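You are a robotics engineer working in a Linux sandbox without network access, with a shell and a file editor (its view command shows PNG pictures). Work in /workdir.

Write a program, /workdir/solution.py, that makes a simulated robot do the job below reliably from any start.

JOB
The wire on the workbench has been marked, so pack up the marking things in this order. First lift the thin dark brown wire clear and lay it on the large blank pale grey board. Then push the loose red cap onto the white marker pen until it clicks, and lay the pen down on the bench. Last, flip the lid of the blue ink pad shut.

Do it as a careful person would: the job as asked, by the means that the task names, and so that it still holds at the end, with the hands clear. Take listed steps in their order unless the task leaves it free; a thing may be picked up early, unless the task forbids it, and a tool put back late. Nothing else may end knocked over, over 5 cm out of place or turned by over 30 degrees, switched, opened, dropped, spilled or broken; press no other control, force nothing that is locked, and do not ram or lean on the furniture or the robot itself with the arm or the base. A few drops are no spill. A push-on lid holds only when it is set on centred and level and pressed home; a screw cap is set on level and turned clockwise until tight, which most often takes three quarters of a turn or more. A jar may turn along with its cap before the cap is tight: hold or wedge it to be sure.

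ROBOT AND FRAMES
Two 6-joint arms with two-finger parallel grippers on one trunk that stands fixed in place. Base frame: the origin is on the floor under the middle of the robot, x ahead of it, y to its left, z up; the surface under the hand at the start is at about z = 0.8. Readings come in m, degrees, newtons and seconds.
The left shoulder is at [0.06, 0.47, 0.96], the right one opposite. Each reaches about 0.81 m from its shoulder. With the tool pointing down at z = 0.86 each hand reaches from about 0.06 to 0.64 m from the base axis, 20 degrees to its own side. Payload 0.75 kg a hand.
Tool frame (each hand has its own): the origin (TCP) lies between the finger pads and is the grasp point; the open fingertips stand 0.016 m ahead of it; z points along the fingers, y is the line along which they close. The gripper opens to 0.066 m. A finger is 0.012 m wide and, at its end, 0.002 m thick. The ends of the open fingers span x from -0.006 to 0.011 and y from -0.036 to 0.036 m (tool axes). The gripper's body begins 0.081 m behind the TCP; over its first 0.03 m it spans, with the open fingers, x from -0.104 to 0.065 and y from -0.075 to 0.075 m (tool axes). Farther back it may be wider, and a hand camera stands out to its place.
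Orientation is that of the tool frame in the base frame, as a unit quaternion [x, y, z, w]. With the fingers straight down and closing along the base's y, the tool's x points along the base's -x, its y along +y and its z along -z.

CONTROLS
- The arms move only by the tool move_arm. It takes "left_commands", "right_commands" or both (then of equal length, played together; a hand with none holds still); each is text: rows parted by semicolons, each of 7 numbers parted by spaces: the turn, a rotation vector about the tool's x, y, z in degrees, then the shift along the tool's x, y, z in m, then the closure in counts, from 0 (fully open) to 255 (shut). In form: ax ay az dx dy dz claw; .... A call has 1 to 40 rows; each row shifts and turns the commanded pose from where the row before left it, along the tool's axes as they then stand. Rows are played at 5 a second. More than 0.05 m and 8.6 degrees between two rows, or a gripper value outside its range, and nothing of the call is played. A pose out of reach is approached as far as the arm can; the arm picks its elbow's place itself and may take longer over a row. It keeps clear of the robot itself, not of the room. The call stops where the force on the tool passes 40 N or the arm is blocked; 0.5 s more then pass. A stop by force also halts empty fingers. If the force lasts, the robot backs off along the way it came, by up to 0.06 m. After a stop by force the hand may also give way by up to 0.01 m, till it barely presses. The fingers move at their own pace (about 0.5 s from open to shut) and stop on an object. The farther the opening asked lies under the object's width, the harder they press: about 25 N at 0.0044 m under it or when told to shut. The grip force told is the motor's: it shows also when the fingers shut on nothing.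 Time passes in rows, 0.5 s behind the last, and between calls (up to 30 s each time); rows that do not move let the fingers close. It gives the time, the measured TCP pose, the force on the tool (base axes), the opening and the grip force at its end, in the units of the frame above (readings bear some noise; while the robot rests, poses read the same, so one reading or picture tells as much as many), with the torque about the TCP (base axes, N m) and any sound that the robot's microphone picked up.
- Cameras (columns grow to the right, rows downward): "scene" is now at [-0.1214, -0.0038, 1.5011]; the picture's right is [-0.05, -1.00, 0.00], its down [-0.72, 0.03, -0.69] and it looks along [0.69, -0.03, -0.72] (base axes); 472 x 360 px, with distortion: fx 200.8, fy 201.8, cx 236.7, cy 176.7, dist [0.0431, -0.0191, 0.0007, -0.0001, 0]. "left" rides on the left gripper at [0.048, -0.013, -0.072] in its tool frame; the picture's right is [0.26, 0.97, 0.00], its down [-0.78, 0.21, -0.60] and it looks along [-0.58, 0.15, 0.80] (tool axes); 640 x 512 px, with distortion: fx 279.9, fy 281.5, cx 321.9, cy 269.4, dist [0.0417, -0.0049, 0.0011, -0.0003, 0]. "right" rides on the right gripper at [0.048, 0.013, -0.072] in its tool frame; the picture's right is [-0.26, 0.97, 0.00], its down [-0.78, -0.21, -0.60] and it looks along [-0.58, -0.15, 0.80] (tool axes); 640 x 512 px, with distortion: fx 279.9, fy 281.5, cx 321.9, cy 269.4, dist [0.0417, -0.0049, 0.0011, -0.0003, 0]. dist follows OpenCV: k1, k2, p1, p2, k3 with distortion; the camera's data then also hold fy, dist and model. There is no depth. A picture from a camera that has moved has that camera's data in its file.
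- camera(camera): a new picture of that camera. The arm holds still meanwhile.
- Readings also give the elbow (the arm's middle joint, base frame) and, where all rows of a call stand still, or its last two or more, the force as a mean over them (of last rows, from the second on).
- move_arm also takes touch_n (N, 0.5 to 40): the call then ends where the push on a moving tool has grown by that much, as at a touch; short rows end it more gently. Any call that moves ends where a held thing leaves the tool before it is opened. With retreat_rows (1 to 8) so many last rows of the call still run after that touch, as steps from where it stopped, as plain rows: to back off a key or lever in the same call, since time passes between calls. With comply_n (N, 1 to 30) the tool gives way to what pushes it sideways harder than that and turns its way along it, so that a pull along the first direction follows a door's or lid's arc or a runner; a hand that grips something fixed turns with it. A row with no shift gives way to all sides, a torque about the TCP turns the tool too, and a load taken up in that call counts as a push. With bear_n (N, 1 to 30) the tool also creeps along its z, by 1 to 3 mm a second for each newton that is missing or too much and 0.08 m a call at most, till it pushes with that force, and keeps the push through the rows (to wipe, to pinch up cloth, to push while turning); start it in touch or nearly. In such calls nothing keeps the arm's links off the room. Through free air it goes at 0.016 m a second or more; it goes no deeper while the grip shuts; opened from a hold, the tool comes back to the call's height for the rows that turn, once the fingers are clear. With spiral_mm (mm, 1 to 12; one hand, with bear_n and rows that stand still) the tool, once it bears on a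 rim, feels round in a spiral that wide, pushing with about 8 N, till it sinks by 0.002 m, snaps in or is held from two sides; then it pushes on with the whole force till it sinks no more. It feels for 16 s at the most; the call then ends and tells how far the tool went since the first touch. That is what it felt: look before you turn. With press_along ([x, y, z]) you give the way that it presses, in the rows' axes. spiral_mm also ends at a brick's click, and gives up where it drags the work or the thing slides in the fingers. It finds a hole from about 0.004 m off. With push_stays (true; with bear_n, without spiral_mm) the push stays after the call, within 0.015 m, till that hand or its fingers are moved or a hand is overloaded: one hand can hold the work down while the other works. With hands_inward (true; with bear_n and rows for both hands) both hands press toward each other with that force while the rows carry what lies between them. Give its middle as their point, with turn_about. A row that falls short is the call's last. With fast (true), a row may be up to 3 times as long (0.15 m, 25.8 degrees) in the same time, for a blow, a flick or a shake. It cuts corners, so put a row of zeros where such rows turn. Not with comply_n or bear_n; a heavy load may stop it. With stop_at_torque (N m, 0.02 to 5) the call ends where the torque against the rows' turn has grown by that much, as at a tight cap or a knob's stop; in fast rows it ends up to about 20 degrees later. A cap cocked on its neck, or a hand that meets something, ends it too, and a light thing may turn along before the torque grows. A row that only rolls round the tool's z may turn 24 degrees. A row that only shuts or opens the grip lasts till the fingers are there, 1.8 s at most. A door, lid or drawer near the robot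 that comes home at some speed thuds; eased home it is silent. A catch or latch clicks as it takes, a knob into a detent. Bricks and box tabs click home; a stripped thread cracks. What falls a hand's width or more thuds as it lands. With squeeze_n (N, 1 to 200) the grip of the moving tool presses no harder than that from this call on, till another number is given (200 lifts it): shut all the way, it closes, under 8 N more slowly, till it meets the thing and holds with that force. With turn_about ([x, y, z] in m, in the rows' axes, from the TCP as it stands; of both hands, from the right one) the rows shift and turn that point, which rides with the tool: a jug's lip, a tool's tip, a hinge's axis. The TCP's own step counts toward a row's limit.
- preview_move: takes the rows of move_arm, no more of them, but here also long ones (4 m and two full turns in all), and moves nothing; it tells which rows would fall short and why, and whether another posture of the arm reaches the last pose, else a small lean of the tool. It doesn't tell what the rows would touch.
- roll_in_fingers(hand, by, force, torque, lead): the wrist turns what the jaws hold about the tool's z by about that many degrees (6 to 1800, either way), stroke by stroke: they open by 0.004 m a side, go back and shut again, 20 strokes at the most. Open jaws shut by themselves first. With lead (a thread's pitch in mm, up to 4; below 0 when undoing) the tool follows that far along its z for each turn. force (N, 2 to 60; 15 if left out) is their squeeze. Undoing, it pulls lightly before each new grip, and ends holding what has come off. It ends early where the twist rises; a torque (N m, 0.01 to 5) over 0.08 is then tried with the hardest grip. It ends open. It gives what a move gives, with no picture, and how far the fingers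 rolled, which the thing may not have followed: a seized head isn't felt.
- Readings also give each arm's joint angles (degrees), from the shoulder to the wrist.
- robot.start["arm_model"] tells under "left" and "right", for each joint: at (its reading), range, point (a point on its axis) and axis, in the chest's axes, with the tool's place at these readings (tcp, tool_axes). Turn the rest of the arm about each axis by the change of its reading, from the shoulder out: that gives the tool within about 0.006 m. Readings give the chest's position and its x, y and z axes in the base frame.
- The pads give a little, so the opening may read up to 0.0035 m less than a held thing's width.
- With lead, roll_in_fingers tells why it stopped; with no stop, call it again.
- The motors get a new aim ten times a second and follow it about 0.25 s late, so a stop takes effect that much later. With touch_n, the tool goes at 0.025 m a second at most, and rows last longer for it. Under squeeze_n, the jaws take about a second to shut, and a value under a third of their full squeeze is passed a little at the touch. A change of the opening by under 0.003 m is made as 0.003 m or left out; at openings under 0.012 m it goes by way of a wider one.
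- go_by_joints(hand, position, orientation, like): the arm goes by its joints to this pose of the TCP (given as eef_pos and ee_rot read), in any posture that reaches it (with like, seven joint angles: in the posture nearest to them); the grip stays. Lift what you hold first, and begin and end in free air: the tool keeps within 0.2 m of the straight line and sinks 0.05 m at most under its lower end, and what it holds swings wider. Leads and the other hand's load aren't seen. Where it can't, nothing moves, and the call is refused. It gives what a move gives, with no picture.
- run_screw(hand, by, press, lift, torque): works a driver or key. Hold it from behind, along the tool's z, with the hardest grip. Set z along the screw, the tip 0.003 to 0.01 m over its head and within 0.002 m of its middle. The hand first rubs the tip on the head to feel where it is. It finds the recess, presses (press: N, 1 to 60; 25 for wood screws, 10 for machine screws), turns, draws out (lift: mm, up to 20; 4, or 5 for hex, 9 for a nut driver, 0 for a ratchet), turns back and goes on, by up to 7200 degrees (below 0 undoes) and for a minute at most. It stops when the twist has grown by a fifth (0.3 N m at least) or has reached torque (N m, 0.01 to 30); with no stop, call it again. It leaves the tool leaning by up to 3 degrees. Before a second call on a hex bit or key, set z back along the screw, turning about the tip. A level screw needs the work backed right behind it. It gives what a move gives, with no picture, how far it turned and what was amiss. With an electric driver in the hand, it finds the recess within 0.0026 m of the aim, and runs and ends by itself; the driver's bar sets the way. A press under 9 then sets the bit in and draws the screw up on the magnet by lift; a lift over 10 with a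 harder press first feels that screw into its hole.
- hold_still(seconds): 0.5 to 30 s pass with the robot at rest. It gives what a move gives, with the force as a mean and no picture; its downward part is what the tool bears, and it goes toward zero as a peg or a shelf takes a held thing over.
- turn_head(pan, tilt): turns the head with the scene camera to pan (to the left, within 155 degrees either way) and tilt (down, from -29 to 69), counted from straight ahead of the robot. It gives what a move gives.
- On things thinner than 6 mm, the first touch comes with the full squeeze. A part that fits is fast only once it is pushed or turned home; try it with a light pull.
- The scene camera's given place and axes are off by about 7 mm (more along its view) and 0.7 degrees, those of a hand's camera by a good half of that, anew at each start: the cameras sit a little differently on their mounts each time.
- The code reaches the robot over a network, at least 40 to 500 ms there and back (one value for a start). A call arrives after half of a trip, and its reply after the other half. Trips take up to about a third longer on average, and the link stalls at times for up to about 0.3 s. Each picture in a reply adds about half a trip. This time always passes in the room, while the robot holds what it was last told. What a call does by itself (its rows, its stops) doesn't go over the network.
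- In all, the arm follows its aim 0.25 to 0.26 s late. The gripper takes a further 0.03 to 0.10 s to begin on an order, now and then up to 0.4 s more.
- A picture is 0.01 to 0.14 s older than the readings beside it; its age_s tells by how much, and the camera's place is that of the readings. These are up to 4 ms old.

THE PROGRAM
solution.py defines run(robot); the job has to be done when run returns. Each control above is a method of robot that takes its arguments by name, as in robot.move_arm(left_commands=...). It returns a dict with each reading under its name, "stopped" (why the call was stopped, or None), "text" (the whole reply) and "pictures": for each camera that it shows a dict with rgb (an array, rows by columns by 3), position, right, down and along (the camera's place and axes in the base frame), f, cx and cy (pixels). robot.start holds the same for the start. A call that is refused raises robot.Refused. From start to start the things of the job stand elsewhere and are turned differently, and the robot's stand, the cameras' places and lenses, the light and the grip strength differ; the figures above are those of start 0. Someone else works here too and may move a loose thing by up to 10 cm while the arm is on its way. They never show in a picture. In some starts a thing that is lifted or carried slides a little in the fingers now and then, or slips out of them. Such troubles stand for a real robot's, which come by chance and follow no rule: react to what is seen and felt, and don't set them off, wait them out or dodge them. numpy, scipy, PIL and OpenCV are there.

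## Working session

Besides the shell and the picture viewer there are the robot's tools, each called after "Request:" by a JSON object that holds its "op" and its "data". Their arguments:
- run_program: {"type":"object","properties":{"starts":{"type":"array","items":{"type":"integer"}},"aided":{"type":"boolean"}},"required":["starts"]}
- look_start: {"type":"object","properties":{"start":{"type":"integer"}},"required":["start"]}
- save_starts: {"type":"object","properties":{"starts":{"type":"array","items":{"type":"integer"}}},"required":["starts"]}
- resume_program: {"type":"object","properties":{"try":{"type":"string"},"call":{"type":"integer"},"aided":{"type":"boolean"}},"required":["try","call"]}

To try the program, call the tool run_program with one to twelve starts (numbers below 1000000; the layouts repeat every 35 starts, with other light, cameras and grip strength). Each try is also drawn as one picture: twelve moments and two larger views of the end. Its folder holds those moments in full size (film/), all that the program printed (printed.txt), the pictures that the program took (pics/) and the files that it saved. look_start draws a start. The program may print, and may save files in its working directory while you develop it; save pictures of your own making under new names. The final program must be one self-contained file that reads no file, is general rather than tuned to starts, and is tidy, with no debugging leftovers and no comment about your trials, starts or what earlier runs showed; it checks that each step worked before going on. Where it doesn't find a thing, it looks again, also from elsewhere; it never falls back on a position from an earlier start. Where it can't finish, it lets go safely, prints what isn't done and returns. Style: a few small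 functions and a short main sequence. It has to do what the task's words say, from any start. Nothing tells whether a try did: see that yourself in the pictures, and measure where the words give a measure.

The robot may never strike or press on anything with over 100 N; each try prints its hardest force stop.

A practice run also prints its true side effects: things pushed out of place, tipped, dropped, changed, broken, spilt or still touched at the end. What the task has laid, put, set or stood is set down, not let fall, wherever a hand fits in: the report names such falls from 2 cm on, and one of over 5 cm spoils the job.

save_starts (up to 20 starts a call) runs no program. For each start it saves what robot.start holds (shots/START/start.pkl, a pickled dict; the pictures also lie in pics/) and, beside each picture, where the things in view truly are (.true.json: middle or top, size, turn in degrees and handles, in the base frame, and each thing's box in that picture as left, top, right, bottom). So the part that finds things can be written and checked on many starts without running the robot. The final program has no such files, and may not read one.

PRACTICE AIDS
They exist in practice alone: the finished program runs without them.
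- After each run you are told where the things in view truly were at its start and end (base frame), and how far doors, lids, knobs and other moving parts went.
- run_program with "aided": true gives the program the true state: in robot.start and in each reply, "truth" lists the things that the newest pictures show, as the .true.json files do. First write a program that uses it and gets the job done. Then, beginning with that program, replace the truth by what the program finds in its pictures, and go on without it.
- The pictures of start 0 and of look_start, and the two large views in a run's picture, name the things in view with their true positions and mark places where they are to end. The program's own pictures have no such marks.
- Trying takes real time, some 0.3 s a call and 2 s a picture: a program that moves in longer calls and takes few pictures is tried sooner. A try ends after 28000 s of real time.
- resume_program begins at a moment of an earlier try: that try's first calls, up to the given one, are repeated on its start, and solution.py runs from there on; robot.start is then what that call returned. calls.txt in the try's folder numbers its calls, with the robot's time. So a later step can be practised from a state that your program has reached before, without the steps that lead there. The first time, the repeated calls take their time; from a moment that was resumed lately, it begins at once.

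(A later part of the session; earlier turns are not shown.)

```bash
cd /workdir; cat > dev/summ.py <<'E'
import json,pickle,sys,glob,os
for i in sorted(int(x) for x in os.listdir('shots')):
    T={}
    for c in ('scene','left','right'):
        for t in json.load(open(f'shots/{i}/pics/000_{c}.true.json'))['things']:
            T.setdefault(t['name'],t)
    g=lambda n,k: T[n].get(k) if n in T else None
    print(i,'wire',g('brown wire','centre')[:2],g('brown wire','top_z'),'board',g('blank backing board','centre')[:2],g('blank backing board','yaw'),'pen',g('marker pen','centre')[:2],g('marker pen','yaw'),'cap',g('marker cap','centre')[:2],'pad',g('ink pad','centre')[:2],g('ink pad','yaw'),g('ink pad lid','now'))
E
python3 dev/summ.py
python3 - <<'E'
from PIL import Image
W=Image.new('RGB',(472*4,360*3))
for i in range(12):
    W.paste(Image.open(f'/workdir/shots/{i}/pics/000_scene.png'),(472*(i%4),360*(i//4)))
W.save('/workdir/dev/m.png')
E
```

```text
0 wire [0.524, -0.032] 0.806 board [0.574, 0.27] 164.0 pen [0.299, -0.18] -90.0 cap [0.33, -0.05] pad [0.426, -0.273] -1.0 110.1
1 wire [0.524, -0.032] 0.806 board [0.41, 0.256] -159.0 pen [0.299, -0.18] -90.0 cap [0.33, -0.05] pad [0.553, -0.264] -33.0 110.1
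2 wire [0.575, 0.018] 0.811 board [0.527, 0.292] 42.0 pen [0.349, -0.13] -90.0 cap [0.38, 0.0] pad [0.564, -0.108] 70.0 110.1
3 wire [0.524, -0.032] 0.806 board [0.503, 0.234] -158.0 pen [0.299, -0.18] -90.0 cap [0.33, -0.05] pad [0.6, -0.355] -26.0 110.1
4 wire [0.524, -0.032] 0.806 board [0.583, 0.23] 176.0 pen [0.299, -0.18] -90.0 cap [0.33, -0.05] pad [0.58, -0.398] 37.0 110.1
5 wire [0.574, -0.032] 0.806 board [0.59, 0.268] -105.0 pen [0.349, -0.18] -90.0 cap [0.38, -0.05] pad [0.594, -0.276] 98.0 110.1
6 wire [0.524, -0.032] 0.806 board [0.56, 0.272] -83.0 pen [0.299, -0.18] -90.0 cap [0.33, -0.05] pad [0.484, -0.293] 151.0 110.1
7 wire [0.524, 0.018] 0.806 board [0.638, 0.284] -110.0 pen [0.299, -0.13] -90.0 cap [0.33, 0.0] pad [0.599, -0.257] 51.0 110.1
8 wire [0.524, -0.032] 0.806 board [0.617, 0.273] 32.0 pen [0.299, -0.18] -90.0 cap [0.33, -0.05] pad [0.573, -0.376] 88.0 110.1
9 wire [0.524, -0.032] 0.806 board [0.582, 0.289] 67.0 pen [0.299, -0.18] -90.0 cap [0.33, -0.05] pad [0.486, -0.234] 110.0 110.1
10 wire [0.574, -0.032] 0.806 board [0.486, 0.28] 109.0 pen [0.349, -0.18] -90.0 cap [0.38, -0.05] pad [0.504, -0.124] 107.0 110.1
11 wire [0.524, 0.018] 0.806 board [0.582, 0.382] 94.0 pen [0.299, -0.13] -90.0 cap [0.33, 0.0] pad [0.571, -0.273] 26.0 110.1
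12 wire [0.524, -0.032] 0.806 board [0.417, 0.272] -114.0 pen [0.299, -0.18] -90.0 cap [0.33, -0.05] pad [0.532, -0.23] -28.0 110.1
13 wire [0.524, -0.032] 0.806 board [0.415, 0.315] 115.0 pen [0.299, -0.18] -90.0 cap [0.33, -0.05] pad [0.58, -0.312] -110.0 110.1
14 wire [0.524, -0.082] 0.806 board [0.612, 0.223] -18.0 pen [0.299, -0.23] -90.0 cap [0.33, -0.1] pad [0.521, -0.337] -90.0 110.1
15 wire [0.524, 0.018] 0.806 board [0.444, 0.322] -144.0 pen [0.299, -0.13] -90.0 cap [0.33, 0.0] pad [0.444, -0.104] 90.0 110.1
16 wire [0.524, -0.032] 0.806 board [0.418, 0.343] -1.0 pen [0.299, -0.18] -90.0 cap [0.33, -0.05] pad [0.402, -0.302] 129.0 110.1
17 wire [0.524, -0.082] 0.806 board [0.592, 0.222] 24.0 pen [0.299, -0.23] -90.0 cap [0.33, -0.1] pad [0.561, -0.323] 50.0 110.1
18 wire [0.524, -0.032] 0.806 board [0.443, 0.27] -113.0 pen [0.299, -0.18] -90.0 cap [0.33, -0.05] pad [0.576, -0.347] -32.0 110.1
19 wire [0.524, -0.032] 0.806 board [0.641, 0.237] 46.0 pen [0.299, -0.18] -90.0 cap [0.33, -0.05] pad [0.46, -0.252] -69.0 110.1
20 wire [0.524, -0.032] 0.806 board [0.454, 0.231] -64.0 pen [0.299, -0.18] -90.0 cap [0.33, -0.05] pad [0.459, -0.212] 174.0 110.1
21 wire [0.574, -0.032] 0.806 board [0.647, 0.27] 155.0 pen [0.349, -0.18] -90.0 cap [0.38, -0.05] pad [0.525, -0.258] 103.0 110.1
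22 wire [0.524, -0.032] 0.806 board [0.45, 0.297] -154.0 pen [0.299, -0.18] -90.0 cap [0.33, -0.05] pad [0.617, -0.32] 61.0 110.1
23 wire [0.524, 0.018] 0.806 board [0.455, 0.358] 155.0 pen [0.299, -0.13] -90.0 cap [0.33, 0.0] pad [0.394, -0.252] 148.0 110.1
24 wire [0.524, -0.032] 0.806 board [0.62, 0.275] 39.0 pen [0.299, -0.18] -90.0 cap [0.33, -0.05] pad [0.573, -0.329] -55.0 110.1
25 wire [0.524, -0.032] 0.806 board [0.531, 0.279] -30.0 pen [0.299, -0.18] -90.0 cap [0.33, -0.05] pad [0.439, -0.154] -76.0 110.1
26 wire [0.524, -0.082] 0.806 board [0.417, 0.235] 169.0 pen [0.299, -0.23] -90.0 cap [0.33, -0.1] pad [0.418, -0.247] 96.0 110.1
27 wire [0.524, -0.032] 0.806 board [0.562, 0.227] -172.0 pen [0.299, -0.18] -90.0 cap [0.33, -0.05] pad [0.454, -0.234] 172.0 110.1
28 wire [0.524, -0.032] 0.806 board [0.613, 0.284] -117.0 pen [0.299, -0.18] -90.0 cap [0.33, -0.05] pad [0.513, -0.218] -157.0 110.1
29 wire [0.524, -0.032] 0.806 board [0.557, 0.303] -54.0 pen [0.299, -0.18] -90.0 cap [0.33, -0.05] pad [0.545, -0.356] 85.0 110.1
30 wire [0.524, -0.032] 0.806 board [0.443, 0.31] -55.0 pen [0.299, -0.18] -90.0 cap [0.33, -0.05] pad [0.579, -0.351] 159.0 110.1
31 wire [0.524, 0.018] 0.806 board [0.636, 0.311] -130.0 pen [0.299, -0.13] -90.0 cap [0.33, 0.0] pad [0.517, -0.173] 42.0 110.1
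32 wire [0.574, -0.082] 0.806 board [0.471, 0.191] -82.0 pen [0.349, -0.23] -90.0 cap [0.38, -0.1] pad [0.416, -0.353] 166.0 110.1
33 wire [0.524, -0.082] 0.806 board [0.55, 0.233] 23.0 pen [0.299, -0.23] -90.0 cap [0.33, -0.1] pad [0.584, -0.275] -114.0 110.1
34 wire [0.524, -0.032] 0.806 board [0.42, 0.299] 94.0 pen [0.299, -0.18] -90.0 cap [0.33, -0.05] pad [0.454, -0.297] 0.0 110.1
```

View /workdir/dev/m.png

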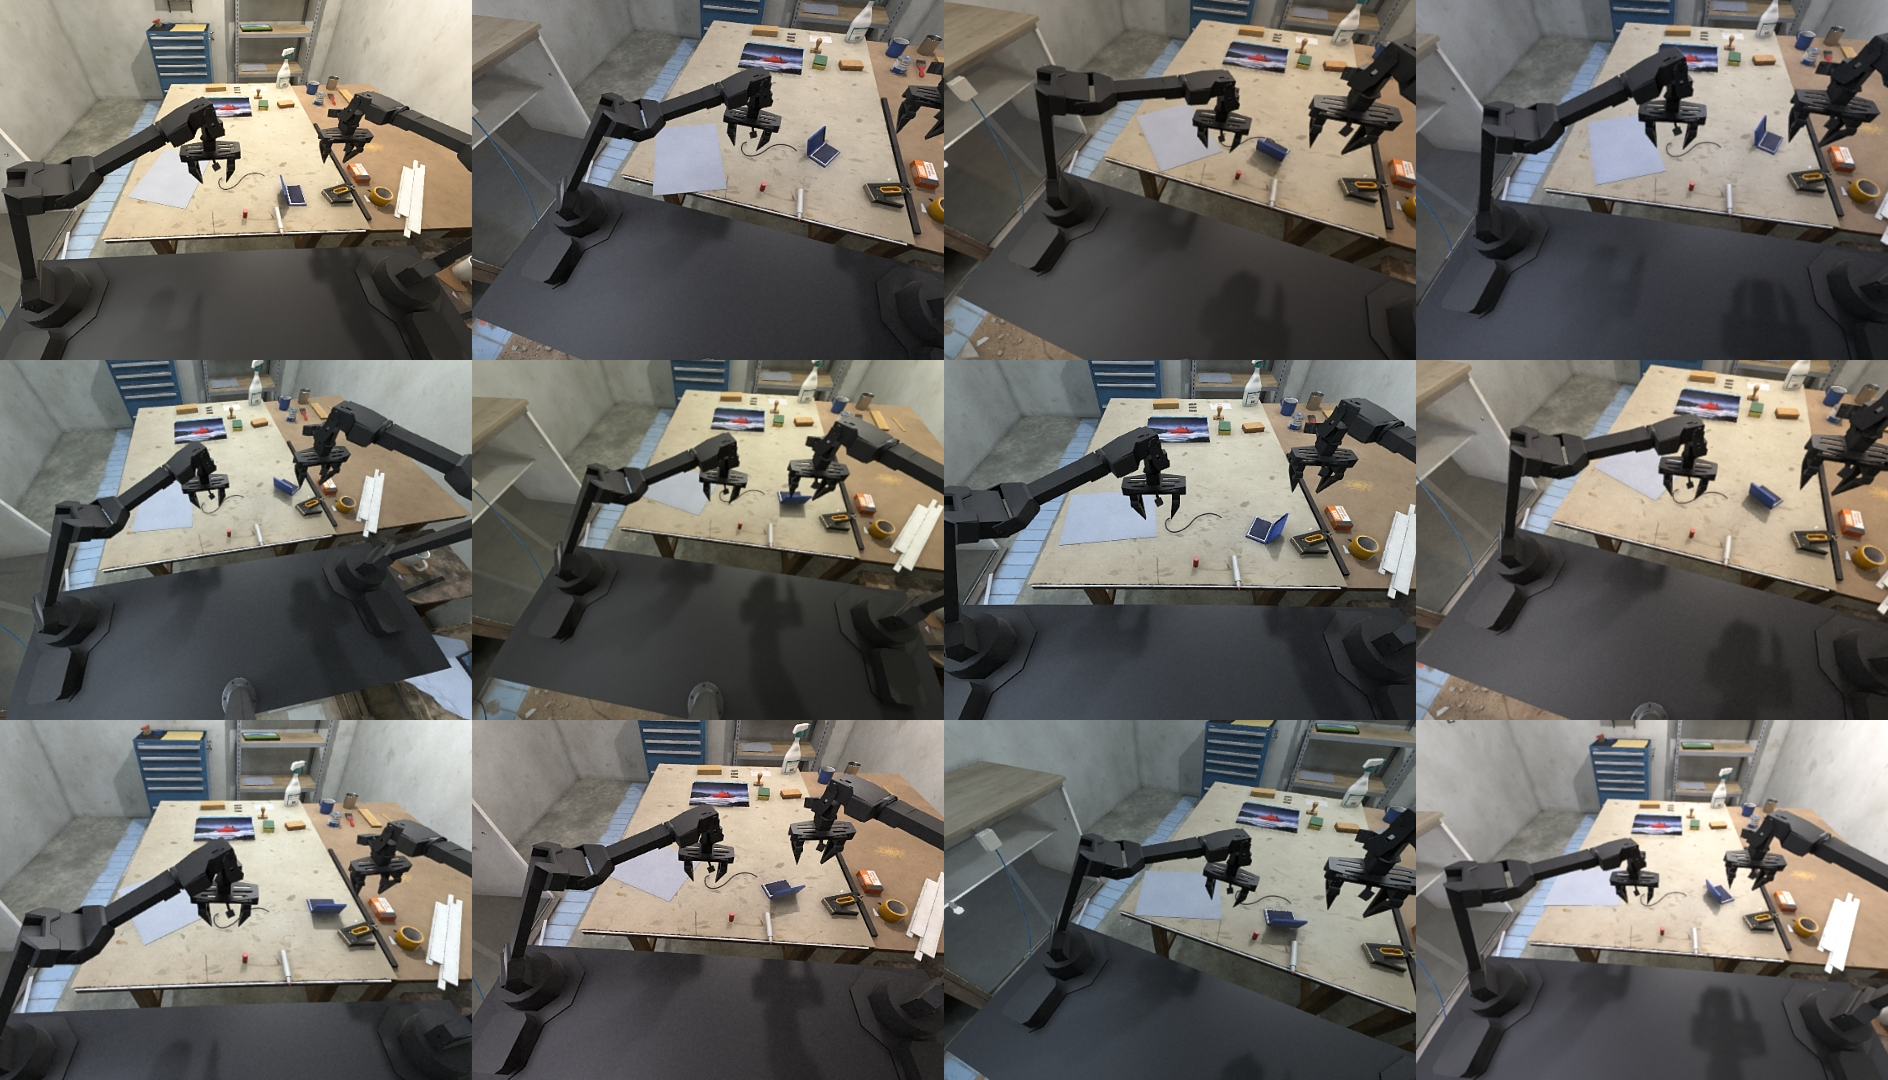

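```bash
cd /workdir; python3 - <<'E'
from PIL import Image
W=Image.new('RGB',(640*3,512*2))
for k,(i,c) in enumerate([(2,'right'),(10,'right'),(3,'right'),(2,'left'),(10,'left'),(14,'left')]):
    W.paste(Image.open(f'/workdir/shots/{i}/pics/000_{c}.png'),(640*(k%3),512*(k//3)))
W.save('/workdir/dev/m.png')
E
```

```text
(no output)
```

View /workdir/dev/m.png

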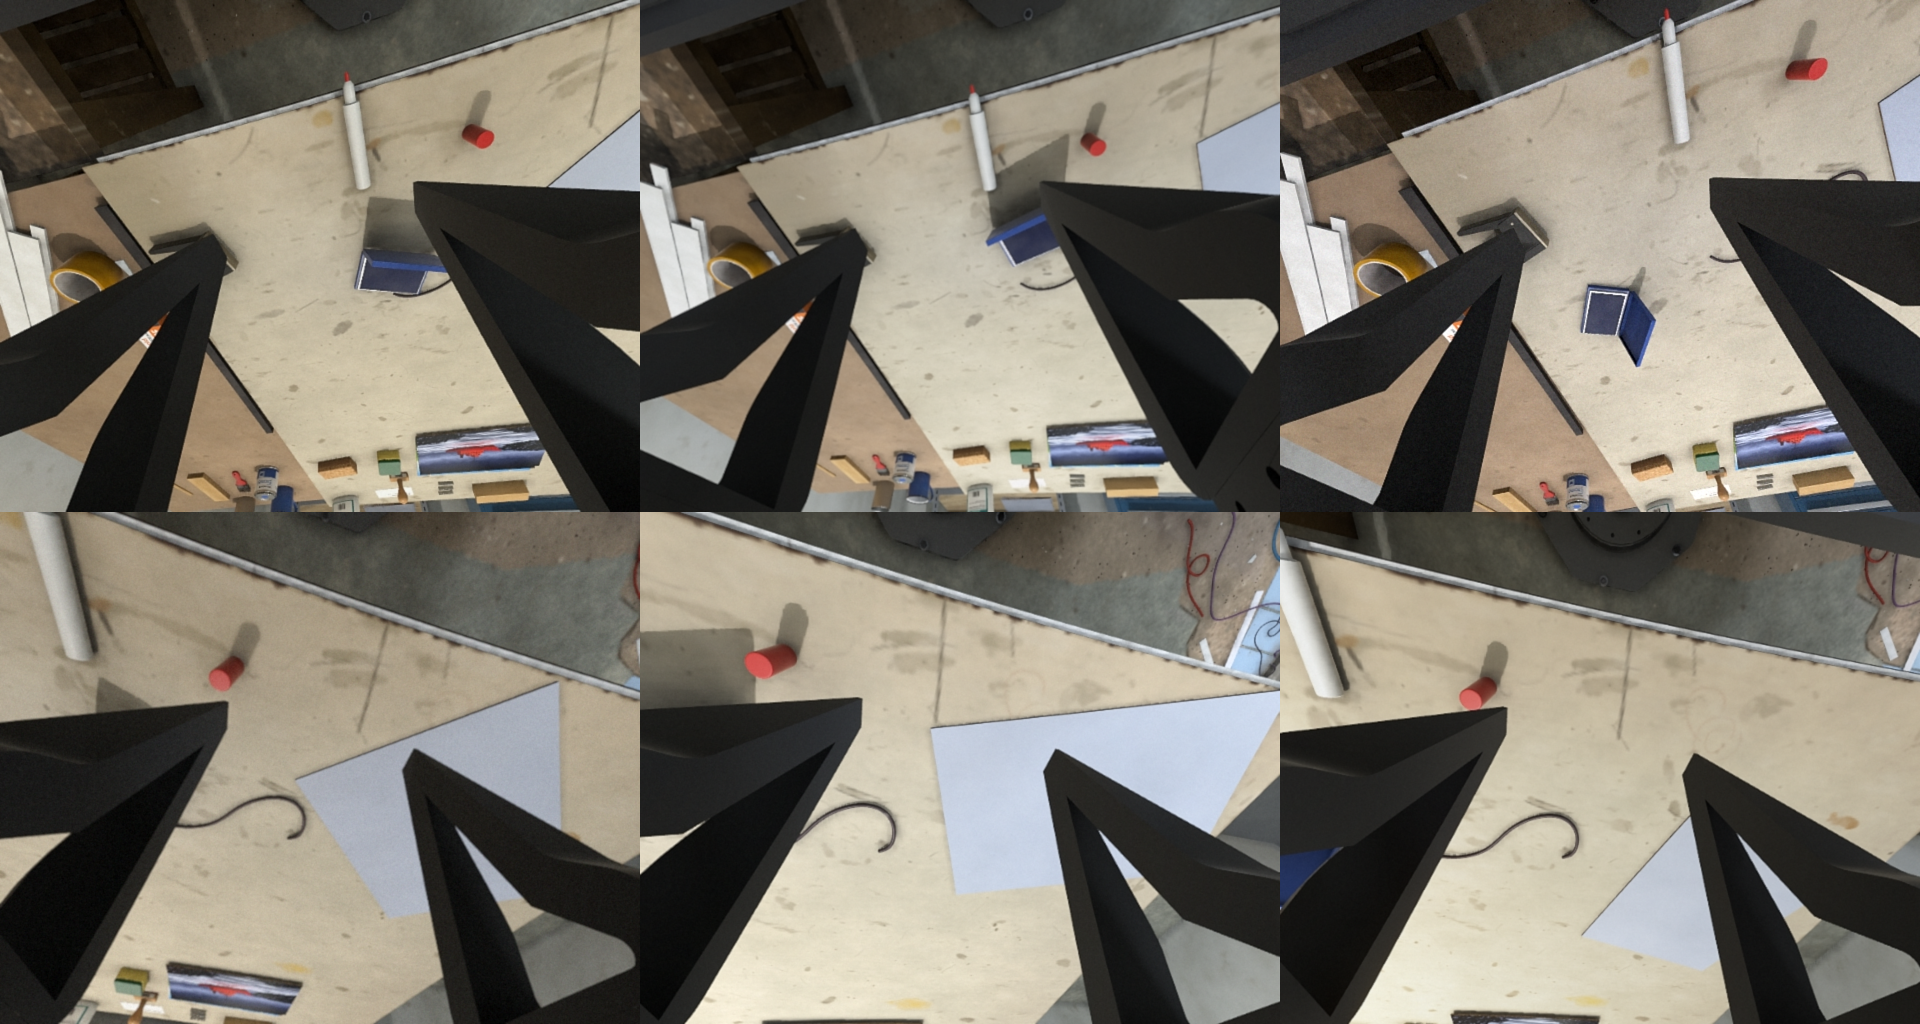

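```bash
cd /workdir; cat > dev/pnp0.py <<'E'
import json,pickle,numpy as np,cv2
from scipy.spatial.transform import Rotation as Rot
from scipy.optimize import least_squares
def proj(p,P,R=None,c=None):
    R=np.array([p['right'],p['down'],p['along']]) if R is None else R
    c=p['position'] if c is None else c
    X=(np.atleast_2d(P)-c)@R.T
    K=np.array([[p['f'],0,p['cx']],[0,p['fy'],p['cy']],[0,0,1]])
    return cv2.projectPoints(X,np.zeros(3),np.zeros(3),K,np.array(p['dist']))[0][:,0]
def corners(t):
    s=np.array(t['size'])/2
    if t['name']=='marker pen': s=s[[2,1,0]]; R=np.eye(3)
    else: R=Rot.from_euler('z',t['yaw'],degrees=True).as_matrix()
    return np.array(t['centre'])+np.array([[a,b,c] for a in(-1,1) for b in(-1,1) for c in(-1,1)])*s@R.T
for i in range(35):
  s=pickle.load(open(f'shots/{i}/start.pkl','rb'))
  for c in ('left','right'):
    p=s['pictures'][c]
    T=[t for t in json.load(open(f'shots/{i}/pics/000_{c}.true.json'))['things'] if 'box' in t and t['name'] in('marker pen','marker cap','ink pad','blank backing board','staple box') and min(t['box'][:2])>1 and t['box'][2]<637 and t['box'][3]<509]
    if len(T)<2: continue
    R0=np.array([p['right'],p['down'],p['along']])
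    tcp=np.array(s[c+'_eef_pos'])
    def res(x):
        D=Rot.from_rotvec(x[:3]).as_matrix()
        R=R0@D.T; cc=tcp+D@(p['position']-tcp)+x[3:]
        r=[]
        for t in T:
            uv=proj(p,corners(t),R,cc); r+=list(np.r_[uv.min(0),uv.max(0)]-t['box'])
        return np.r_[r,x[3:]*30]
    o=least_squares(res,np.zeros(6),loss='soft_l1')
    print(i,c,len(T),'rot',np.degrees(o.x[:3]).round(1),'shift',(o.x[3:]*1000).round(0),'rms',np.sqrt((o.fun**2).mean()).round(1),'f',p['f'],p['cx'],p['cy'],p['rgb'].shape)
E
python3 dev/pnp0.py
cat > solution.py <<'E'
import numpy as np, os, sys, time
from scipy.spatial.transform import Rotation as Rot
def run(robot):
    print(os.getcwd(), sys.version, os.path.exists('/workdir/dev'))
    print([a for a in dir(robot) if not a.startswith('_')])
    r=robot.move_arm(right_commands="0 0 0 0 0 0 0")
    print(r['text']); print(list(r.keys()), list(r['pictures'].keys()))
    def show(tag,r):
        print(tag,r['t'],r['right_eef_pos'],np.round(Rot.from_quat(r['right_ee_rot']).as_euler('xyz',degrees=True),1),r['right_ft_force'],r['stopped'],list(r['pictures'].keys()))
    for k in range(2):
        show('still',robot.move_arm(right_commands="0 0 0 0 0 0 0"))
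    for row in ["0 0 0 0 0 0.04 0","0 0 0 0 0 -0.04 0","0 0 0 0.04 0 0 0","0 0 0 -0.04 0 0 0","0 0 0 0 0.04 0 0"]+["0 0 0 0 -0.002 0 0"]*6+["0 0 0 0 0 0.002 0"]*5+["0 0 0 0 0 -0.002 0"]*7:
        show(row,robot.move_arm(right_commands=row))
    r=robot.hold_still(seconds=1); show('hold',r); print(r['text'])
    r=robot.camera(camera='right'); print(r['text'], list(r.keys()))
    r=robot.preview_move(right_commands="0 0 0 -0.5 0 0 0"); print(r)
    r=robot.go_by_joints(hand='right',position=[0.3,-0.18,0.92],orientation=[1,0,0,0]); print(r['text'])
    r=robot.camera(camera='right')
    r=robot.camera(camera='scene')
    r=robot.move_arm(right_commands="0 0 0 0 0 0.04 0;0 0 0 0 0 0.04 0;0 0 0 0 0 0 0",left_commands="0 0 0 0 0 0 255;0 0 0 0 0 0 255;0 0 0 0 0 0 255"); print(r['text'])
E
```

```text
0 left 2 rot [ 8.5 10.3  2.4] shift [ 38. -46.   4.] rms 1.9 f 279.9 321.9 269.4 (512, 640, 3)
0 right 2 rot [1.3 3.1 1.4] shift [15. -1. 12.] rms 6.4 f 279.9 321.9 269.4 (512, 640, 3)
1 right 2 rot [ 1.8 -1.2 -1.8] shift [-3. -4. -8.] rms 1.4 f 279.9 321.9 269.4 (512, 640, 3)
2 left 2 rot [-6.6 -1.3  0.3] shift [-11.   3.  17.] rms 1.1 f 279.9 321.9 269.4 (512, 640, 3)
2 right 3 rot [ 2.4 -0.3  2. ] shift [  3. -13.   2.] rms 1.9 f 279.9 321.9 269.4 (512, 640, 3)
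3 left 2 rot [-4.6  2.2  2.4] shift [ 6. 21.  7.] rms 0.7 f 279.9 321.9 269.4 (512, 640, 3)
3 right 3 rot [ 1.5  3.4 -1.7] shift [ 9.  5. 17.] rms 2.0 f 279.9 321.9 269.4 (512, 640, 3)
4 left 2 rot [-2.5 -0.2  0.9] shift [-1.  2.  7.] rms 1.5 f 279.9 321.9 269.4 (512, 640, 3)
5 left 2 rot [22.9 14.6  2.8] shift [ 48. -51. -23.] rms 1.9 f 279.9 321.9 269.4 (512, 640, 3)
5 right 3 rot [-0.6  3.2  3.4] shift [13. 17. 17.] rms 2.6 f 279.9 321.9 269.4 (512, 640, 3)
6 left 2 rot [-3.6  0.  -0.2] shift [-6. -1. -2.] rms 1.4 f 279.9 321.9 269.4 (512, 640, 3)
6 right 2 rot [ 0.4 26.5  6.4] shift [124.  -0.  31.] rms 7.3 f 279.9 321.9 269.4 (512, 640, 3)
7 left 2 rot [4.  3.7 3.8] shift [ 11. -18.  -0.] rms 2.5 f 279.9 321.9 269.4 (512, 640, 3)
7 right 2 rot [ 1.  -4.   0.3] shift [-11.   7.  -1.] rms 2.6 f 279.9 321.9 269.4 (512, 640, 3)
8 left 2 rot [-4.7 -0.5 -3.7] shift [-2. 21. 28.] rms 0.5 f 279.9 321.9 269.4 (512, 640, 3)
8 right 2 rot [ -4.1 -15.1   7.4] shift [-53. -14. -31.] rms 1.4 f 279.9 321.9 269.4 (512, 640, 3)
9 left 2 rot [18.  11.3  2.4] shift [ 31. -38. -20.] rms 6.7 f 279.9 321.9 269.4 (512, 640, 3)
10 right 3 rot [-1.9  0.4  1.5] shift [ 6. -3. 15.] rms 7.5 f 279.9 321.9 269.4 (512, 640, 3)
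13 right 2 rot [  1.9 -28.  -11.9] shift [-114.   55. -117.] rms 14.5 f 279.9 321.9 269.4 (512, 640, 3)
14 left 2 rot [-13.9  -1.8   2.3] shift [-58.  65.  27.] rms 10.6 f 279.9 321.9 269.4 (512, 640, 3)
14 right 2 rot [  4.7 -47.2  -3.9] shift [-133.   -5. -168.] rms 12.2 f 279.9 321.9 269.4 (512, 640, 3)
15 left 2 rot [-1.4  0.   3.5] shift [-2.  2. -6.] rms 1.7 f 279.9 321.9 269.4 (512, 640, 3)
15 right 2 rot [1.1 5.8 3. ] shift [26. -3. 14.] rms 6.0 f 279.9 321.9 269.4 (512, 640, 3)
16 right 2 rot [  8.9 -20.1  -9. ] shift [-72.  -4. -44.] rms 13.3 f 279.9 321.9 269.4 (512, 640, 3)
17 left 2 rot [-5.6 -1.2 -1.7] shift [-4. 17. 20.] rms 0.3 f 279.9 321.9 269.4 (512, 640, 3)
17 right 2 rot [-4.6  1.1  4. ] shift [14. 17. 13.] rms 2.8 f 279.9 321.9 269.4 (512, 640, 3)
18 left 2 rot [-3.5  1.8 -1.8] shift [ 2.  9. 17.] rms 0.2 f 279.9 321.9 269.4 (512, 640, 3)
18 right 3 rot [-0.7  5.1  1.6] shift [ 0. 13. 18.] rms 1.9 f 279.9 321.9 269.4 (512, 640, 3)
19 left 2 rot [-6.1 -2.8 -4. ] shift [-15.  52.  19.] rms 1.3 f 279.9 321.9 269.4 (512, 640, 3)
19 right 2 rot [  9.3 -29.7 -14. ] shift [-89.  -3. -74.] rms 14.5 f 279.9 321.9 269.4 (512, 640, 3)
21 left 2 rot [5.9 3.7 4.6] shift [ 7. -5. 18.] rms 5.2 f 279.9 321.9 269.4 (512, 640, 3)
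21 right 2 rot [-7.9  3.1 -0.3] shift [23. 28. 18.] rms 1.6 f 279.9 321.9 269.4 (512, 640, 3)
23 right 2 rot [-9.2 31.   2.9] shift [110.  57. -18.] rms 3.1 f 279.9 321.9 269.4 (512, 640, 3)
24 left 2 rot [ 1.2 -0.2 -1.8] shift [12. 17.  1.] rms 1.3 f 279.9 321.9 269.4 (512, 640, 3)
24 right 2 rot [-5.8  3.5  1.3] shift [ 9. 23. 25.] rms 1.9 f 279.9 321.9 269.4 (512, 640, 3)
25 left 2 rot [-0.7 -2.1  0.8] shift [-6. 13. 13.] rms 1.4 f 279.9 321.9 269.4 (512, 640, 3)
25 right 2 rot [-1.8  3.   2.6] shift [49. -7. 22.] rms 1.8 f 279.9 321.9 269.4 (512, 640, 3)
27 left 2 rot [-6.   0.7  4.7] shift [-9.  2. 13.] rms 2.1 f 279.9 321.9 269.4 (512, 640, 3)
27 right 2 rot [-5.9 29.3  5.9] shift [147.  44.  -4.] rms 7.0 f 279.9 321.9 269.4 (512, 640, 3)
28 left 2 rot [ 9.  10.3  9.9] shift [ 26. -44.  41.] rms 8.7 f 279.9 321.9 269.4 (512, 640, 3)
28 right 2 rot [ 8.7 -1.9  3.4] shift [-26. -40.  12.] rms 7.7 f 279.9 321.9 269.4 (512, 640, 3)
29 left 2 rot [-3.2  2.9 -1.2] shift [ 2. 21. 16.] rms 0.5 f 279.9 321.9 269.4 (512, 640, 3)
31 left 3 rot [4.7 9.4 2.2] shift [  6. -19.  31.] rms 7.4 f 279.9 321.9 269.4 (512, 640, 3)
31 right 2 rot [-0.2 -1.8 -1.4] shift [-20.  30.  11.] rms 2.3 f 279.9 321.9 269.4 (512, 640, 3)
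32 right 3 rot [ 0.2  5.7 -2. ] shift [ 5. 17. 26.] rms 1.9 f 279.9 321.9 269.4 (512, 640, 3)
33 left 2 rot [-1.3 -0.1 -1. ] shift [-1.  8.  3.] rms 1.0 f 279.9 321.9 269.4 (512, 640, 3)
34 right 2 rot [ 5.3 -8.8  0.3] shift [-39. -20. -10.] rms 9.6 f 279.9 321.9 269.4 (512, 640, 3)
```

Request:
{"op": "run_program", "data": {"starts": [0], "aided": true}}

```text
start 0: the program ran to its end; ended at 33 s after 33 calls; force stops 0; side effects: none; picture: runs/003_start0/film.png
truly, at the start (base frame, m): brown wire middle [0.524, -0.032, 0.803]; blank backing board middle [0.574, 0.27, 0.801], turned 164.0 degrees; marker pen middle [0.299, -0.18, 0.809], turned -90.0 degrees; ink pad lid middle [0.427, -0.219, 0.84], turned to 110.1 degrees (shut 0.0, open 179.0); ink pad middle [0.426, -0.273, 0.807], turned -1.0 degrees; staple gun middle [0.426, -0.466, 0.811], turned -73.0 degrees; staple gun lever middle [0.382, -0.468, 0.811], turned to -0.0 degrees (shut 0.0, open 26.0); marker cap middle [0.33, -0.05, 0.82], turned -90.0 degrees; staple magazine middle [0.462, -0.486, 0.811], slid to 0.0003 (shut 0.0, open 0.09); board offcut middle [0.493, -0.483, 0.801], turned -90.0 degrees; magazine catch middle [0.456, -0.529, 0.811], turned to -0.0 degrees (shut 0.0, open 28.0); board offcut middle [0.419, -0.593, 0.776], turned -90.0 degrees; packing tape roll middle [0.411, -0.638, 0.799], turned -90.0 degrees; moulding chip middle [0.458, -0.625, 0.777], turned -90.0 degrees; staple box middle [0.563, -0.618, 0.789], turned 179.0 degrees; moulding length middle [0.665, -0.549, 0.782], turned -1.0 degrees
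truly, at the end (base frame, m): brown wire middle [0.524, -0.032, 0.803]; blank backing board middle [0.574, 0.27, 0.801], turned 164.0 degrees; marker pen middle [0.299, -0.18, 0.809], turned -90.0 degrees; ink pad lid middle [0.427, -0.219, 0.84], turned to 110.1 degrees (shut 0.0, open 179.0); marker cap middle [0.33, -0.05, 0.82], turned -90.0 degrees; ink pad middle [0.426, -0.273, 0.807], turned -1.0 degrees; staple gun middle [0.426, -0.466, 0.811], turned -73.0 degrees; staple gun lever middle [0.382, -0.468, 0.811], turned to -0.0 degrees (shut 0.0, open 26.0)
truly, parts that move: ink pad lid turns from 0 (shut) to 179 (open) degrees: 110.1 at the start, 110.1 to 110.1 on the way, 110.1 at the end; staple gun lever turns from 0 (shut) to 26 (open) degrees: -0 at the start, -0 to -0 on the way, -0 at the end; staple magazine slides from 0 (shut) to 90 (open) mm: 0.3 at the start, 0.3 to 0.3 on the way, 0.3 at the end; magazine catch turns from 0 (shut) to 28 (open) degrees: -0 at the start, -0 to -0 on the way, -0 at the end
ine catch', 'centre': [0.456, -0.529, 0.811], 'handles': [[0.445, -0.531, 0.811]], 'moves': 'turns', 'axis': [0.0, 0.0, -1.0], 'pivot': [0.46, -0.521, 0.811], 'now': -0.0, 'shut_open': [0.0, 28.0]}, {'name': 'board offcut', 'centre': [0.419, -0.593, 0.776], 'size': [0.015, 0.035, 0.002], 'yaw': -90.0, 'tilt': 0, 'foot_top_z': [0.775, 0.777]}, {'name': 'packing tape roll', 'centre': [0.411, -0.638, 0.799], 'size': [0.076, 0.074, 0.048], 'yaw': -90.0, 'tilt': 0, 'foot_top_z': [0.775, 0.823]}, {'name': 'moulding chip', 'centre': [0.458, -0.625, 0.777], 'size': [0.011, 0.013, 0.004], 'yaw': -90.0, 'tilt': 0, 'foot_top_z': [0.775, 0.779]}, {'name': 'staple box', 'centre': [0.563, -0.618, 0.789], 'size': [0.105, 0.06, 0.028], 'yaw': 179.0, 'tilt':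 0, 'foot_top_z': [0.775, 0.803]}, {'name': 'moulding length', 'centre': [0.665, -0.549, 0.782], 'size': [0.71, 0.02, 0.014], 'yaw': -1.0, 'tilt': 0, 'foot_top_z': [0.775, 0.789]}], 'pictures': {}}
t: 30.5
left_eef_pos: [0.2861, 0.0492, 1.0733]
left_ee_rot: [0.0, 1.0, 0.007, -0.004]
left_ft_force: [0.5, 0.5, 0.4]
left_torque: [-0.02, -0.06, -0.01]
left_opening: 0.066
left_grip_force: 0.0
left_joint angles: [61.7, 27.1, 0.0, 48.8, 0.1, 105.0, 61.7]
left_elbow: [0.15, 0.3032, 1.1999]
right_eef_pos: [0.3006, -0.1802, 0.9203]
right_ee_rot: [1.0, -0.004, 0.0, 0.003]
right_ft_force: [2.2, 1.6, 7.3]
right_torque: [-0.18, 0.32, -0.05]
right_opening: 0.066
right_grip_force: 0.1
right_joint angles: [50.4, 9.0, 0.0, 106.1, -0.3, 65.1, -129.0]
right_elbow: [0.1269, -0.3889, 1.247]
chest position: [0.0, -0.0001, 0.96]
chest axes: [[1.0, 0.0, 0.0], [0.0, 1.0, 0.0], [0.0, 0.0, 1.0]]
head pan, tilt: [-2.6, 46.5]
t: 32.6
left_eef_pos: [0.2861, 0.0494, 1.0724]
left_ee_rot: [0.0, 1.0, 0.008, -0.004]
left_ft_force: [-8.4, 14.5, -10.2]
left_torque: [-0.36, -0.22, 0.01]
left_opening: 0.0
left_grip_force: 19.2
left_joint angles: [61.7, 27.1, 0.0, 48.9, 0.1, 105.0, 61.7]
left_elbow: [0.15, 0.3032, 1.1999]
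right_eef_pos: [0.2999, -0.1814, 0.8398]
right_ee_rot: [1.0, 0.001, 0.001, 0.0]
right_ft_force: [2.1, 3.8, 6.8]
right_torque: [-0.31, 0.17, 0.01]
right_opening: 0.066
right_grip_force: 0.1
right_joint angles: [50.3, 16.7, 0.0, 112.7, -0.1, 50.5, -129.8]
right_elbow: [0.152, -0.3601, 1.23]
left joints allow a turn about the tool's z of: [230.0, -110.0]
right joints allow a turn about the tool's z of: [300.0, -40.0]
chest position: [0.0, -0.0001, 0.96]
chest axes: [[1.0, 0.0, 0.0], [0.0, 1.0, 0.0], [0.0, 0.0, 1.0]]
head pan, tilt: [-2.6, 46.5]
```

```bash
cd /workdir; ls -R runs/003_start0 | head -80; cut -c1-420 runs/003_start0/printed.txt | head -120; cat runs/003_start0/calls.txt | cut -c1-200 | tail
```

```text
runs/003_start0:
calls.txt
film
film.png
pics
printed.txt
solution.py

runs/003_start0/film:
00_0s.png
01_6s.png
02_6s.png
03_11s.png
04_17s.png
05_17s.png
06_23s.png
07_23s.png
08_31s.png
09_31s.png
10_31s.png
11_33s.png

runs/003_start0/pics:
000_left.json
000_left.png
000_right.json
000_right.png
000_scene.json
000_scene.png
032_right.json
032_right.png
036_right.json
036_right.png
037_scene.json
037_scene.png
/workdir/runs/003_start0 3.13.15 (main, Aug  5 2026, 12:25:43) [GCC 15.3.0] True
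['Refused', 'start']
t: 0.9
left_eef_pos: [0.2862, 0.0492, 1.073]
left_ee_rot: [0.0, 1.0, 0.006, -0.003]
left_ft_force: [-3.7, 7.3, -5.0]
left_mean force: [-3.65, 6.92, -5.07]
left_torque: [-0.31, -0.25, 0.02]
left_opening: 0.066
left_grip_force: 0.0
left_joint angles: [61.7, 27.0, 0.0, 49.0, 0.0, 104.9, 61.7]
left_elbow: [0.15, 0.3032, 1.1999]
right_eef_pos: [0.391, -0.3493, 1.0401]
right_ee_rot: [-0.002, 1.0, -0.001, -0.005]
right_ft_force: [3.7, 1.5, 3.0]
right_mean force: [3.69, 1.27, 1.75]
right_torque: [-0.1, 0.14, -0.01]
right_opening: 0.066
right_grip_force: 0.0
right_joint angles: [20.0, -0.9, 0.0, 94.9, 0.0, 86.5, 19.8]
right_elbow: [0.1118, -0.451, 1.2609]
right joints allow a turn about the tool's z of: [150.0, -190.0]
chest position: [0.0, -0.0001, 0.96]
chest axes: [[1.0, 0.0, 0.0], [0.0, 1.0, 0.0], [0.0, 0.0, 1.0]]
head pan, tilt: [-2.6, 46.5]
['stopped', 'text', 't', 'left_eef_pos', 'left_ee_rot', 'left_ft_force', 'left_mean force', 'left_torque', 'left_opening', 'left_grip_force', 'left_joint angles', 'left_elbow', 'right_eef_pos', 'right_ee_rot', 'right_ft_force', 'right_mean force', 'right_torque', 'right_opening', 'right_grip_force', 'right_joint angles', 'right_elbow', "right joints allow a turn about the tool's z of", 'chest position', 'chest axes',
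still 1.8 [0.391, -0.3493, 1.04] [-179.9   -0.6 -179.8] [4.3, 0.7, 2.5] None []
still 2.8 [0.3909, -0.3493, 1.04] [-179.9   -0.6 -179.8] [2.7, 0.6, 1.2] None []
0 0 0 0 0 0.04 0 3.8 [0.3915, -0.3489, 1.0093] [ 179.8    0.5 -179.8] [2.1, 1.0, 6.1] None []
0 0 0 0 0 -0.04 0 4.8 [0.3903, -0.3496, 1.0367] [-179.7   -0.9 -179.9] [-6.1, -2.3, -7.8] None []
0 0 0 0.04 0 0 0 5.8 [0.356, -0.3478, 1.0376] [-179.7   -1.1 -179.8] [14.0, 4.3, 5.6] None []
0 0 0 -0.04 0 0 0 6.7 [0.3854, -0.3481, 1.0429] [ 1.800e+02 -1.000e-01 -1.799e+02] [-13.3, -3.9, -7.5] None []
0 0 0 0 0.04 0 0 7.7 [0.3874, -0.3095, 1.0419] [ 1.800e+02 -1.000e-01 -1.799e+02] [-13.1, -6.6, -7.3] None []
0 0 0 0 -0.002 0 0 8.6 [0.3882, -0.3087, 1.0422] [ 1.800e+02 -1.000e-01 -1.799e+02] [-6.8, -1.2, -3.8] None []
0 0 0 0 -0.002 0 0 9.6 [0.3894, -0.3108, 1.0421] [ 1.800e+02 -1.000e-01 -1.799e+02] [-3.6, -0.7, -1.1] None []
0 0 0 0 -0.002 0 0 10.5 [0.3899, -0.3128, 1.0422] [ 1.800e+02 -1.000e-01 -1.798e+02] [1.4, 1.7, 1.0] None []
0 0 0 0 -0.002 0 0 11.4 [0.3908, -0.3147, 1.0418] [ 1.800e+02 -1.000e-01 -1.799e+02] [1.4, 1.4, 2.4] None []
0 0 0 0 -0.002 0 0 12.4 [0.3918, -0.3173, 1.0417] [ 180.    -0.2 -179.9] [7.6, 4.7, 5.0] None []
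0 0 0 0 -0.002 0 0 13.4 [0.3925, -0.3193, 1.0415] [ 180.    -0.2 -179.9] [7.6, 4.8, 6.1] None []
0 0 0 0 0 0.002 0 14.3 [0.3922, -0.3198, 1.0397] [-179.9   -0.3 -179.9] [8.0, 3.9, 6.4] None []
0 0 0 0 0 0.002 0 15.3 [0.3922, -0.3196, 1.0377] [-179.9   -0.3 -179.9] [7.5, 4.2, 5.7] None []
0 0 0 0 0 0.002 0 16.3 [0.3922, -0.3198, 1.0354] [ 180.    -0.2 -179.9] [6.1, 4.5, 7.1] None []
0 0 0 0 0 0.002 0 17.3 [0.3922, -0.3196, 1.0345] [ 180.    -0.2 -179.9] [6.7, 3.8, 6.4] None []
0 0 0 0 0 0.002 0 18.5 [0.3915, -0.3203, 1.0313] [-179.9   -0.3 -179.9] [7.8, 4.9, 6.5] None []
0 0 0 0 0 -0.002 0 19.4 [0.3914, -0.3204, 1.0311] [-179.9   -0.3 -179.9] [1.3, 1.6, 0.0] None []
0 0 0 0 0 -0.002 0 20.4 [0.3906, -0.3206, 1.0313] [-179.8   -0.6 -179.9] [-3.5, -0.7, -4.9] None []
0 0 0 0 0 -0.002 0 21.3 [0.3898, -0.3212, 1.0314] [-179.7   -0.8 -179.9] [-6.6, -1.5, -6.5] None []
0 0 0 0 0 -0.002 0 22.3 [0.39, -0.3212, 1.0336] [-179.7   -0.8 -179.9] [-4.2, -1.6, -7.2] None []
0 0 0 0 0 -0.002 0 23.2 [0.3896, -0.3212, 1.0351] [-179.5   -0.9 -179.9] [-7.7, -3.6, -9.0] None []
0 0 0 0 0 -0.002 0 24.2 [0.3894, -0.3212, 1.0355] [-179.5   -1.  -179.9] [-7.1, -3.2, -8.4] None []
0 0 0 0 0 -0.002 0 25.1 [0.39, -0.3209, 1.0388] [-179.7   -0.9 -179.9] [-8.0, -3.1, -8.6] None []
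hold 26.9 [0.3899, -0.321, 1.0393] [-179.7   -0.9 -179.9] [-5.2, -1.5, -7.0] None []
t: 26.9
left_eef_pos: [0.2861, 0.0492, 1.0734]
left_ee_rot: [0.0, 1.0, 0.007, -0.004]
left_ft_force: [0.3, 1.4, -0.7]
left_mean force: [-0.7, 1.11, -0.5]
left_torque: [-0.02, -0.07, -0.02]
left_opening: 0.066
left_grip_force: 0.0
left_joint angles: [61.7, 27.1, 0.0, 48.8, 0.1, 105.0, 61.7]
left_elbow: [0.15, 0.3032, 1.1999]
right_eef_pos: [0.3899, -0.321, 1.0393]
right_ee_rot: [-0.001, 1.0, -0.003, -0.008]
right_ft_force: [-5.2, -1.5, -7.0]
right_mean force: [-4.87, -1.73, -7.19]
right_torque: [0.13, -0.28, 0.0]
right_opening: 0.066
right_grip_force: 0.0
right_joint angles: [24.3, 1.3, 0.0, 92.5, 0.1, 87.2, 24.1]
right_elbow: [0.1199, -0.4431, 1.2589]
chest position: [0.0, -0.0001, 0.96]
chest axes: [[1.0, 0.0, 0.0], [0.0, 1.0, 0.0], [0.0, 0.0, 1.0]]
head pan, tilt: [-2.6, 46.5]
taken ['stopped', 'text', 'taken', 'truth', 'pictures']
{'stopped': None, 'text': 'right hand would fall short: row 1 (row 1: the arm is stretched; short by 0.319 m and 0.0 degrees; no clear posture reaches the last pose from here)', 'right hand would fall short': 'row 1 (row 1: the arm is stretched; short by 0.319 m and 0.0 degrees; no clear posture reaches the last pose from here)', 'truth': [{'name': 'brown wire', 'centre': [0.524, -0.032, 0.803], 'corners': [[0.561, -
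t: 30.5
left_eef_pos: [0.2861, 0.0492, 1.0733]
left_ee_rot: [0.0, 1.0, 0.007, -0.004]
left_ft_force: [0.5, 0.5, 0.4]
left_torque: [-0.02, -0.06, -0.01]
left_opening: 0.066
left_grip_force: 0.0
left_joint angles: [61.7, 27.1, 0.0, 48.8, 0.1, 105.0, 61.7]
left_elbow: [0.15, 0.3032, 1.1999]
right_eef_pos: [0.3006, -0.1802, 0.9203]
right_ee_rot: [1.0, -0.004, 0.0, 0.003]
right_ft_force: [2.2, 1.6, 7.3]
right_torque: [-0.18, 0.32, -0.05]
right_opening: 0.066
right_grip_force: 0.1
right_joint angles: [50.4, 9.0, 0.0, 106.1, -0.3, 65.1, -129.0]
right_elbow: [0.1269, -0.3889, 1.247]
chest position: [0.0, -0.0001, 0.96]
chest axes: [[1.0, 0.0, 0.0], [0.0, 1.0, 0.0], [0.0, 0.0, 1.0]]
head pan, tilt: [-2.6, 46.5]
t: 32.6
left_eef_pos: [0.2861, 0.0494, 1.0724]
left_ee_rot: [0.0, 1.0, 0.008, -0.004]
left_ft_force: [-8.4, 14.5, -10.2]
left_torque: [-0.36, -0.22, 0.01]
left_opening: 0.0
left_grip_force: 19.2
left_joint angles: [61.7, 27.1, 0.0, 48.9, 0.1, 105.0, 61.7]
left_elbow: [0.15, 0.3032, 1.1999]
right_eef_pos: [0.2999, -0.1814, 0.8398]
right_ee_rot: [1.0, 0.001, 0.001, 0.0]
right_ft_force: [2.1, 3.8, 6.8]
right_torque: [-0.31, 0.17, 0.01]
right_opening: 0.066
right_grip_force: 0.1
right_joint angles: [50.3, 16.7, 0.0, 112.7, -0.1, 50.5, -129.8]
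right_elbow: [0.152, -0.3601, 1.23]
left joints allow a turn about the tool's z of: [230.0, -110.0]
right joints allow a turn about the tool's z of: [300.0, -40.0]
chest position: [0.0, -0.0001, 0.96]
chest axes: [[1.0, 0.0, 0.0], [0.0, 1.0, 0.0], [0.0, 0.0, 1.0]]
head pan, tilt: [-2.6, 46.5]
24 23.2 s move_arm
25 24.2 s move_arm
26 25.1 s move_arm
27 26.9 s hold_still
28 27.2 s camera
29 27.6 s preview_move
30 30.5 s go_by_joints
31 30.8 s camera
32 31.2 s camera
33 32.6 s move_arm
```

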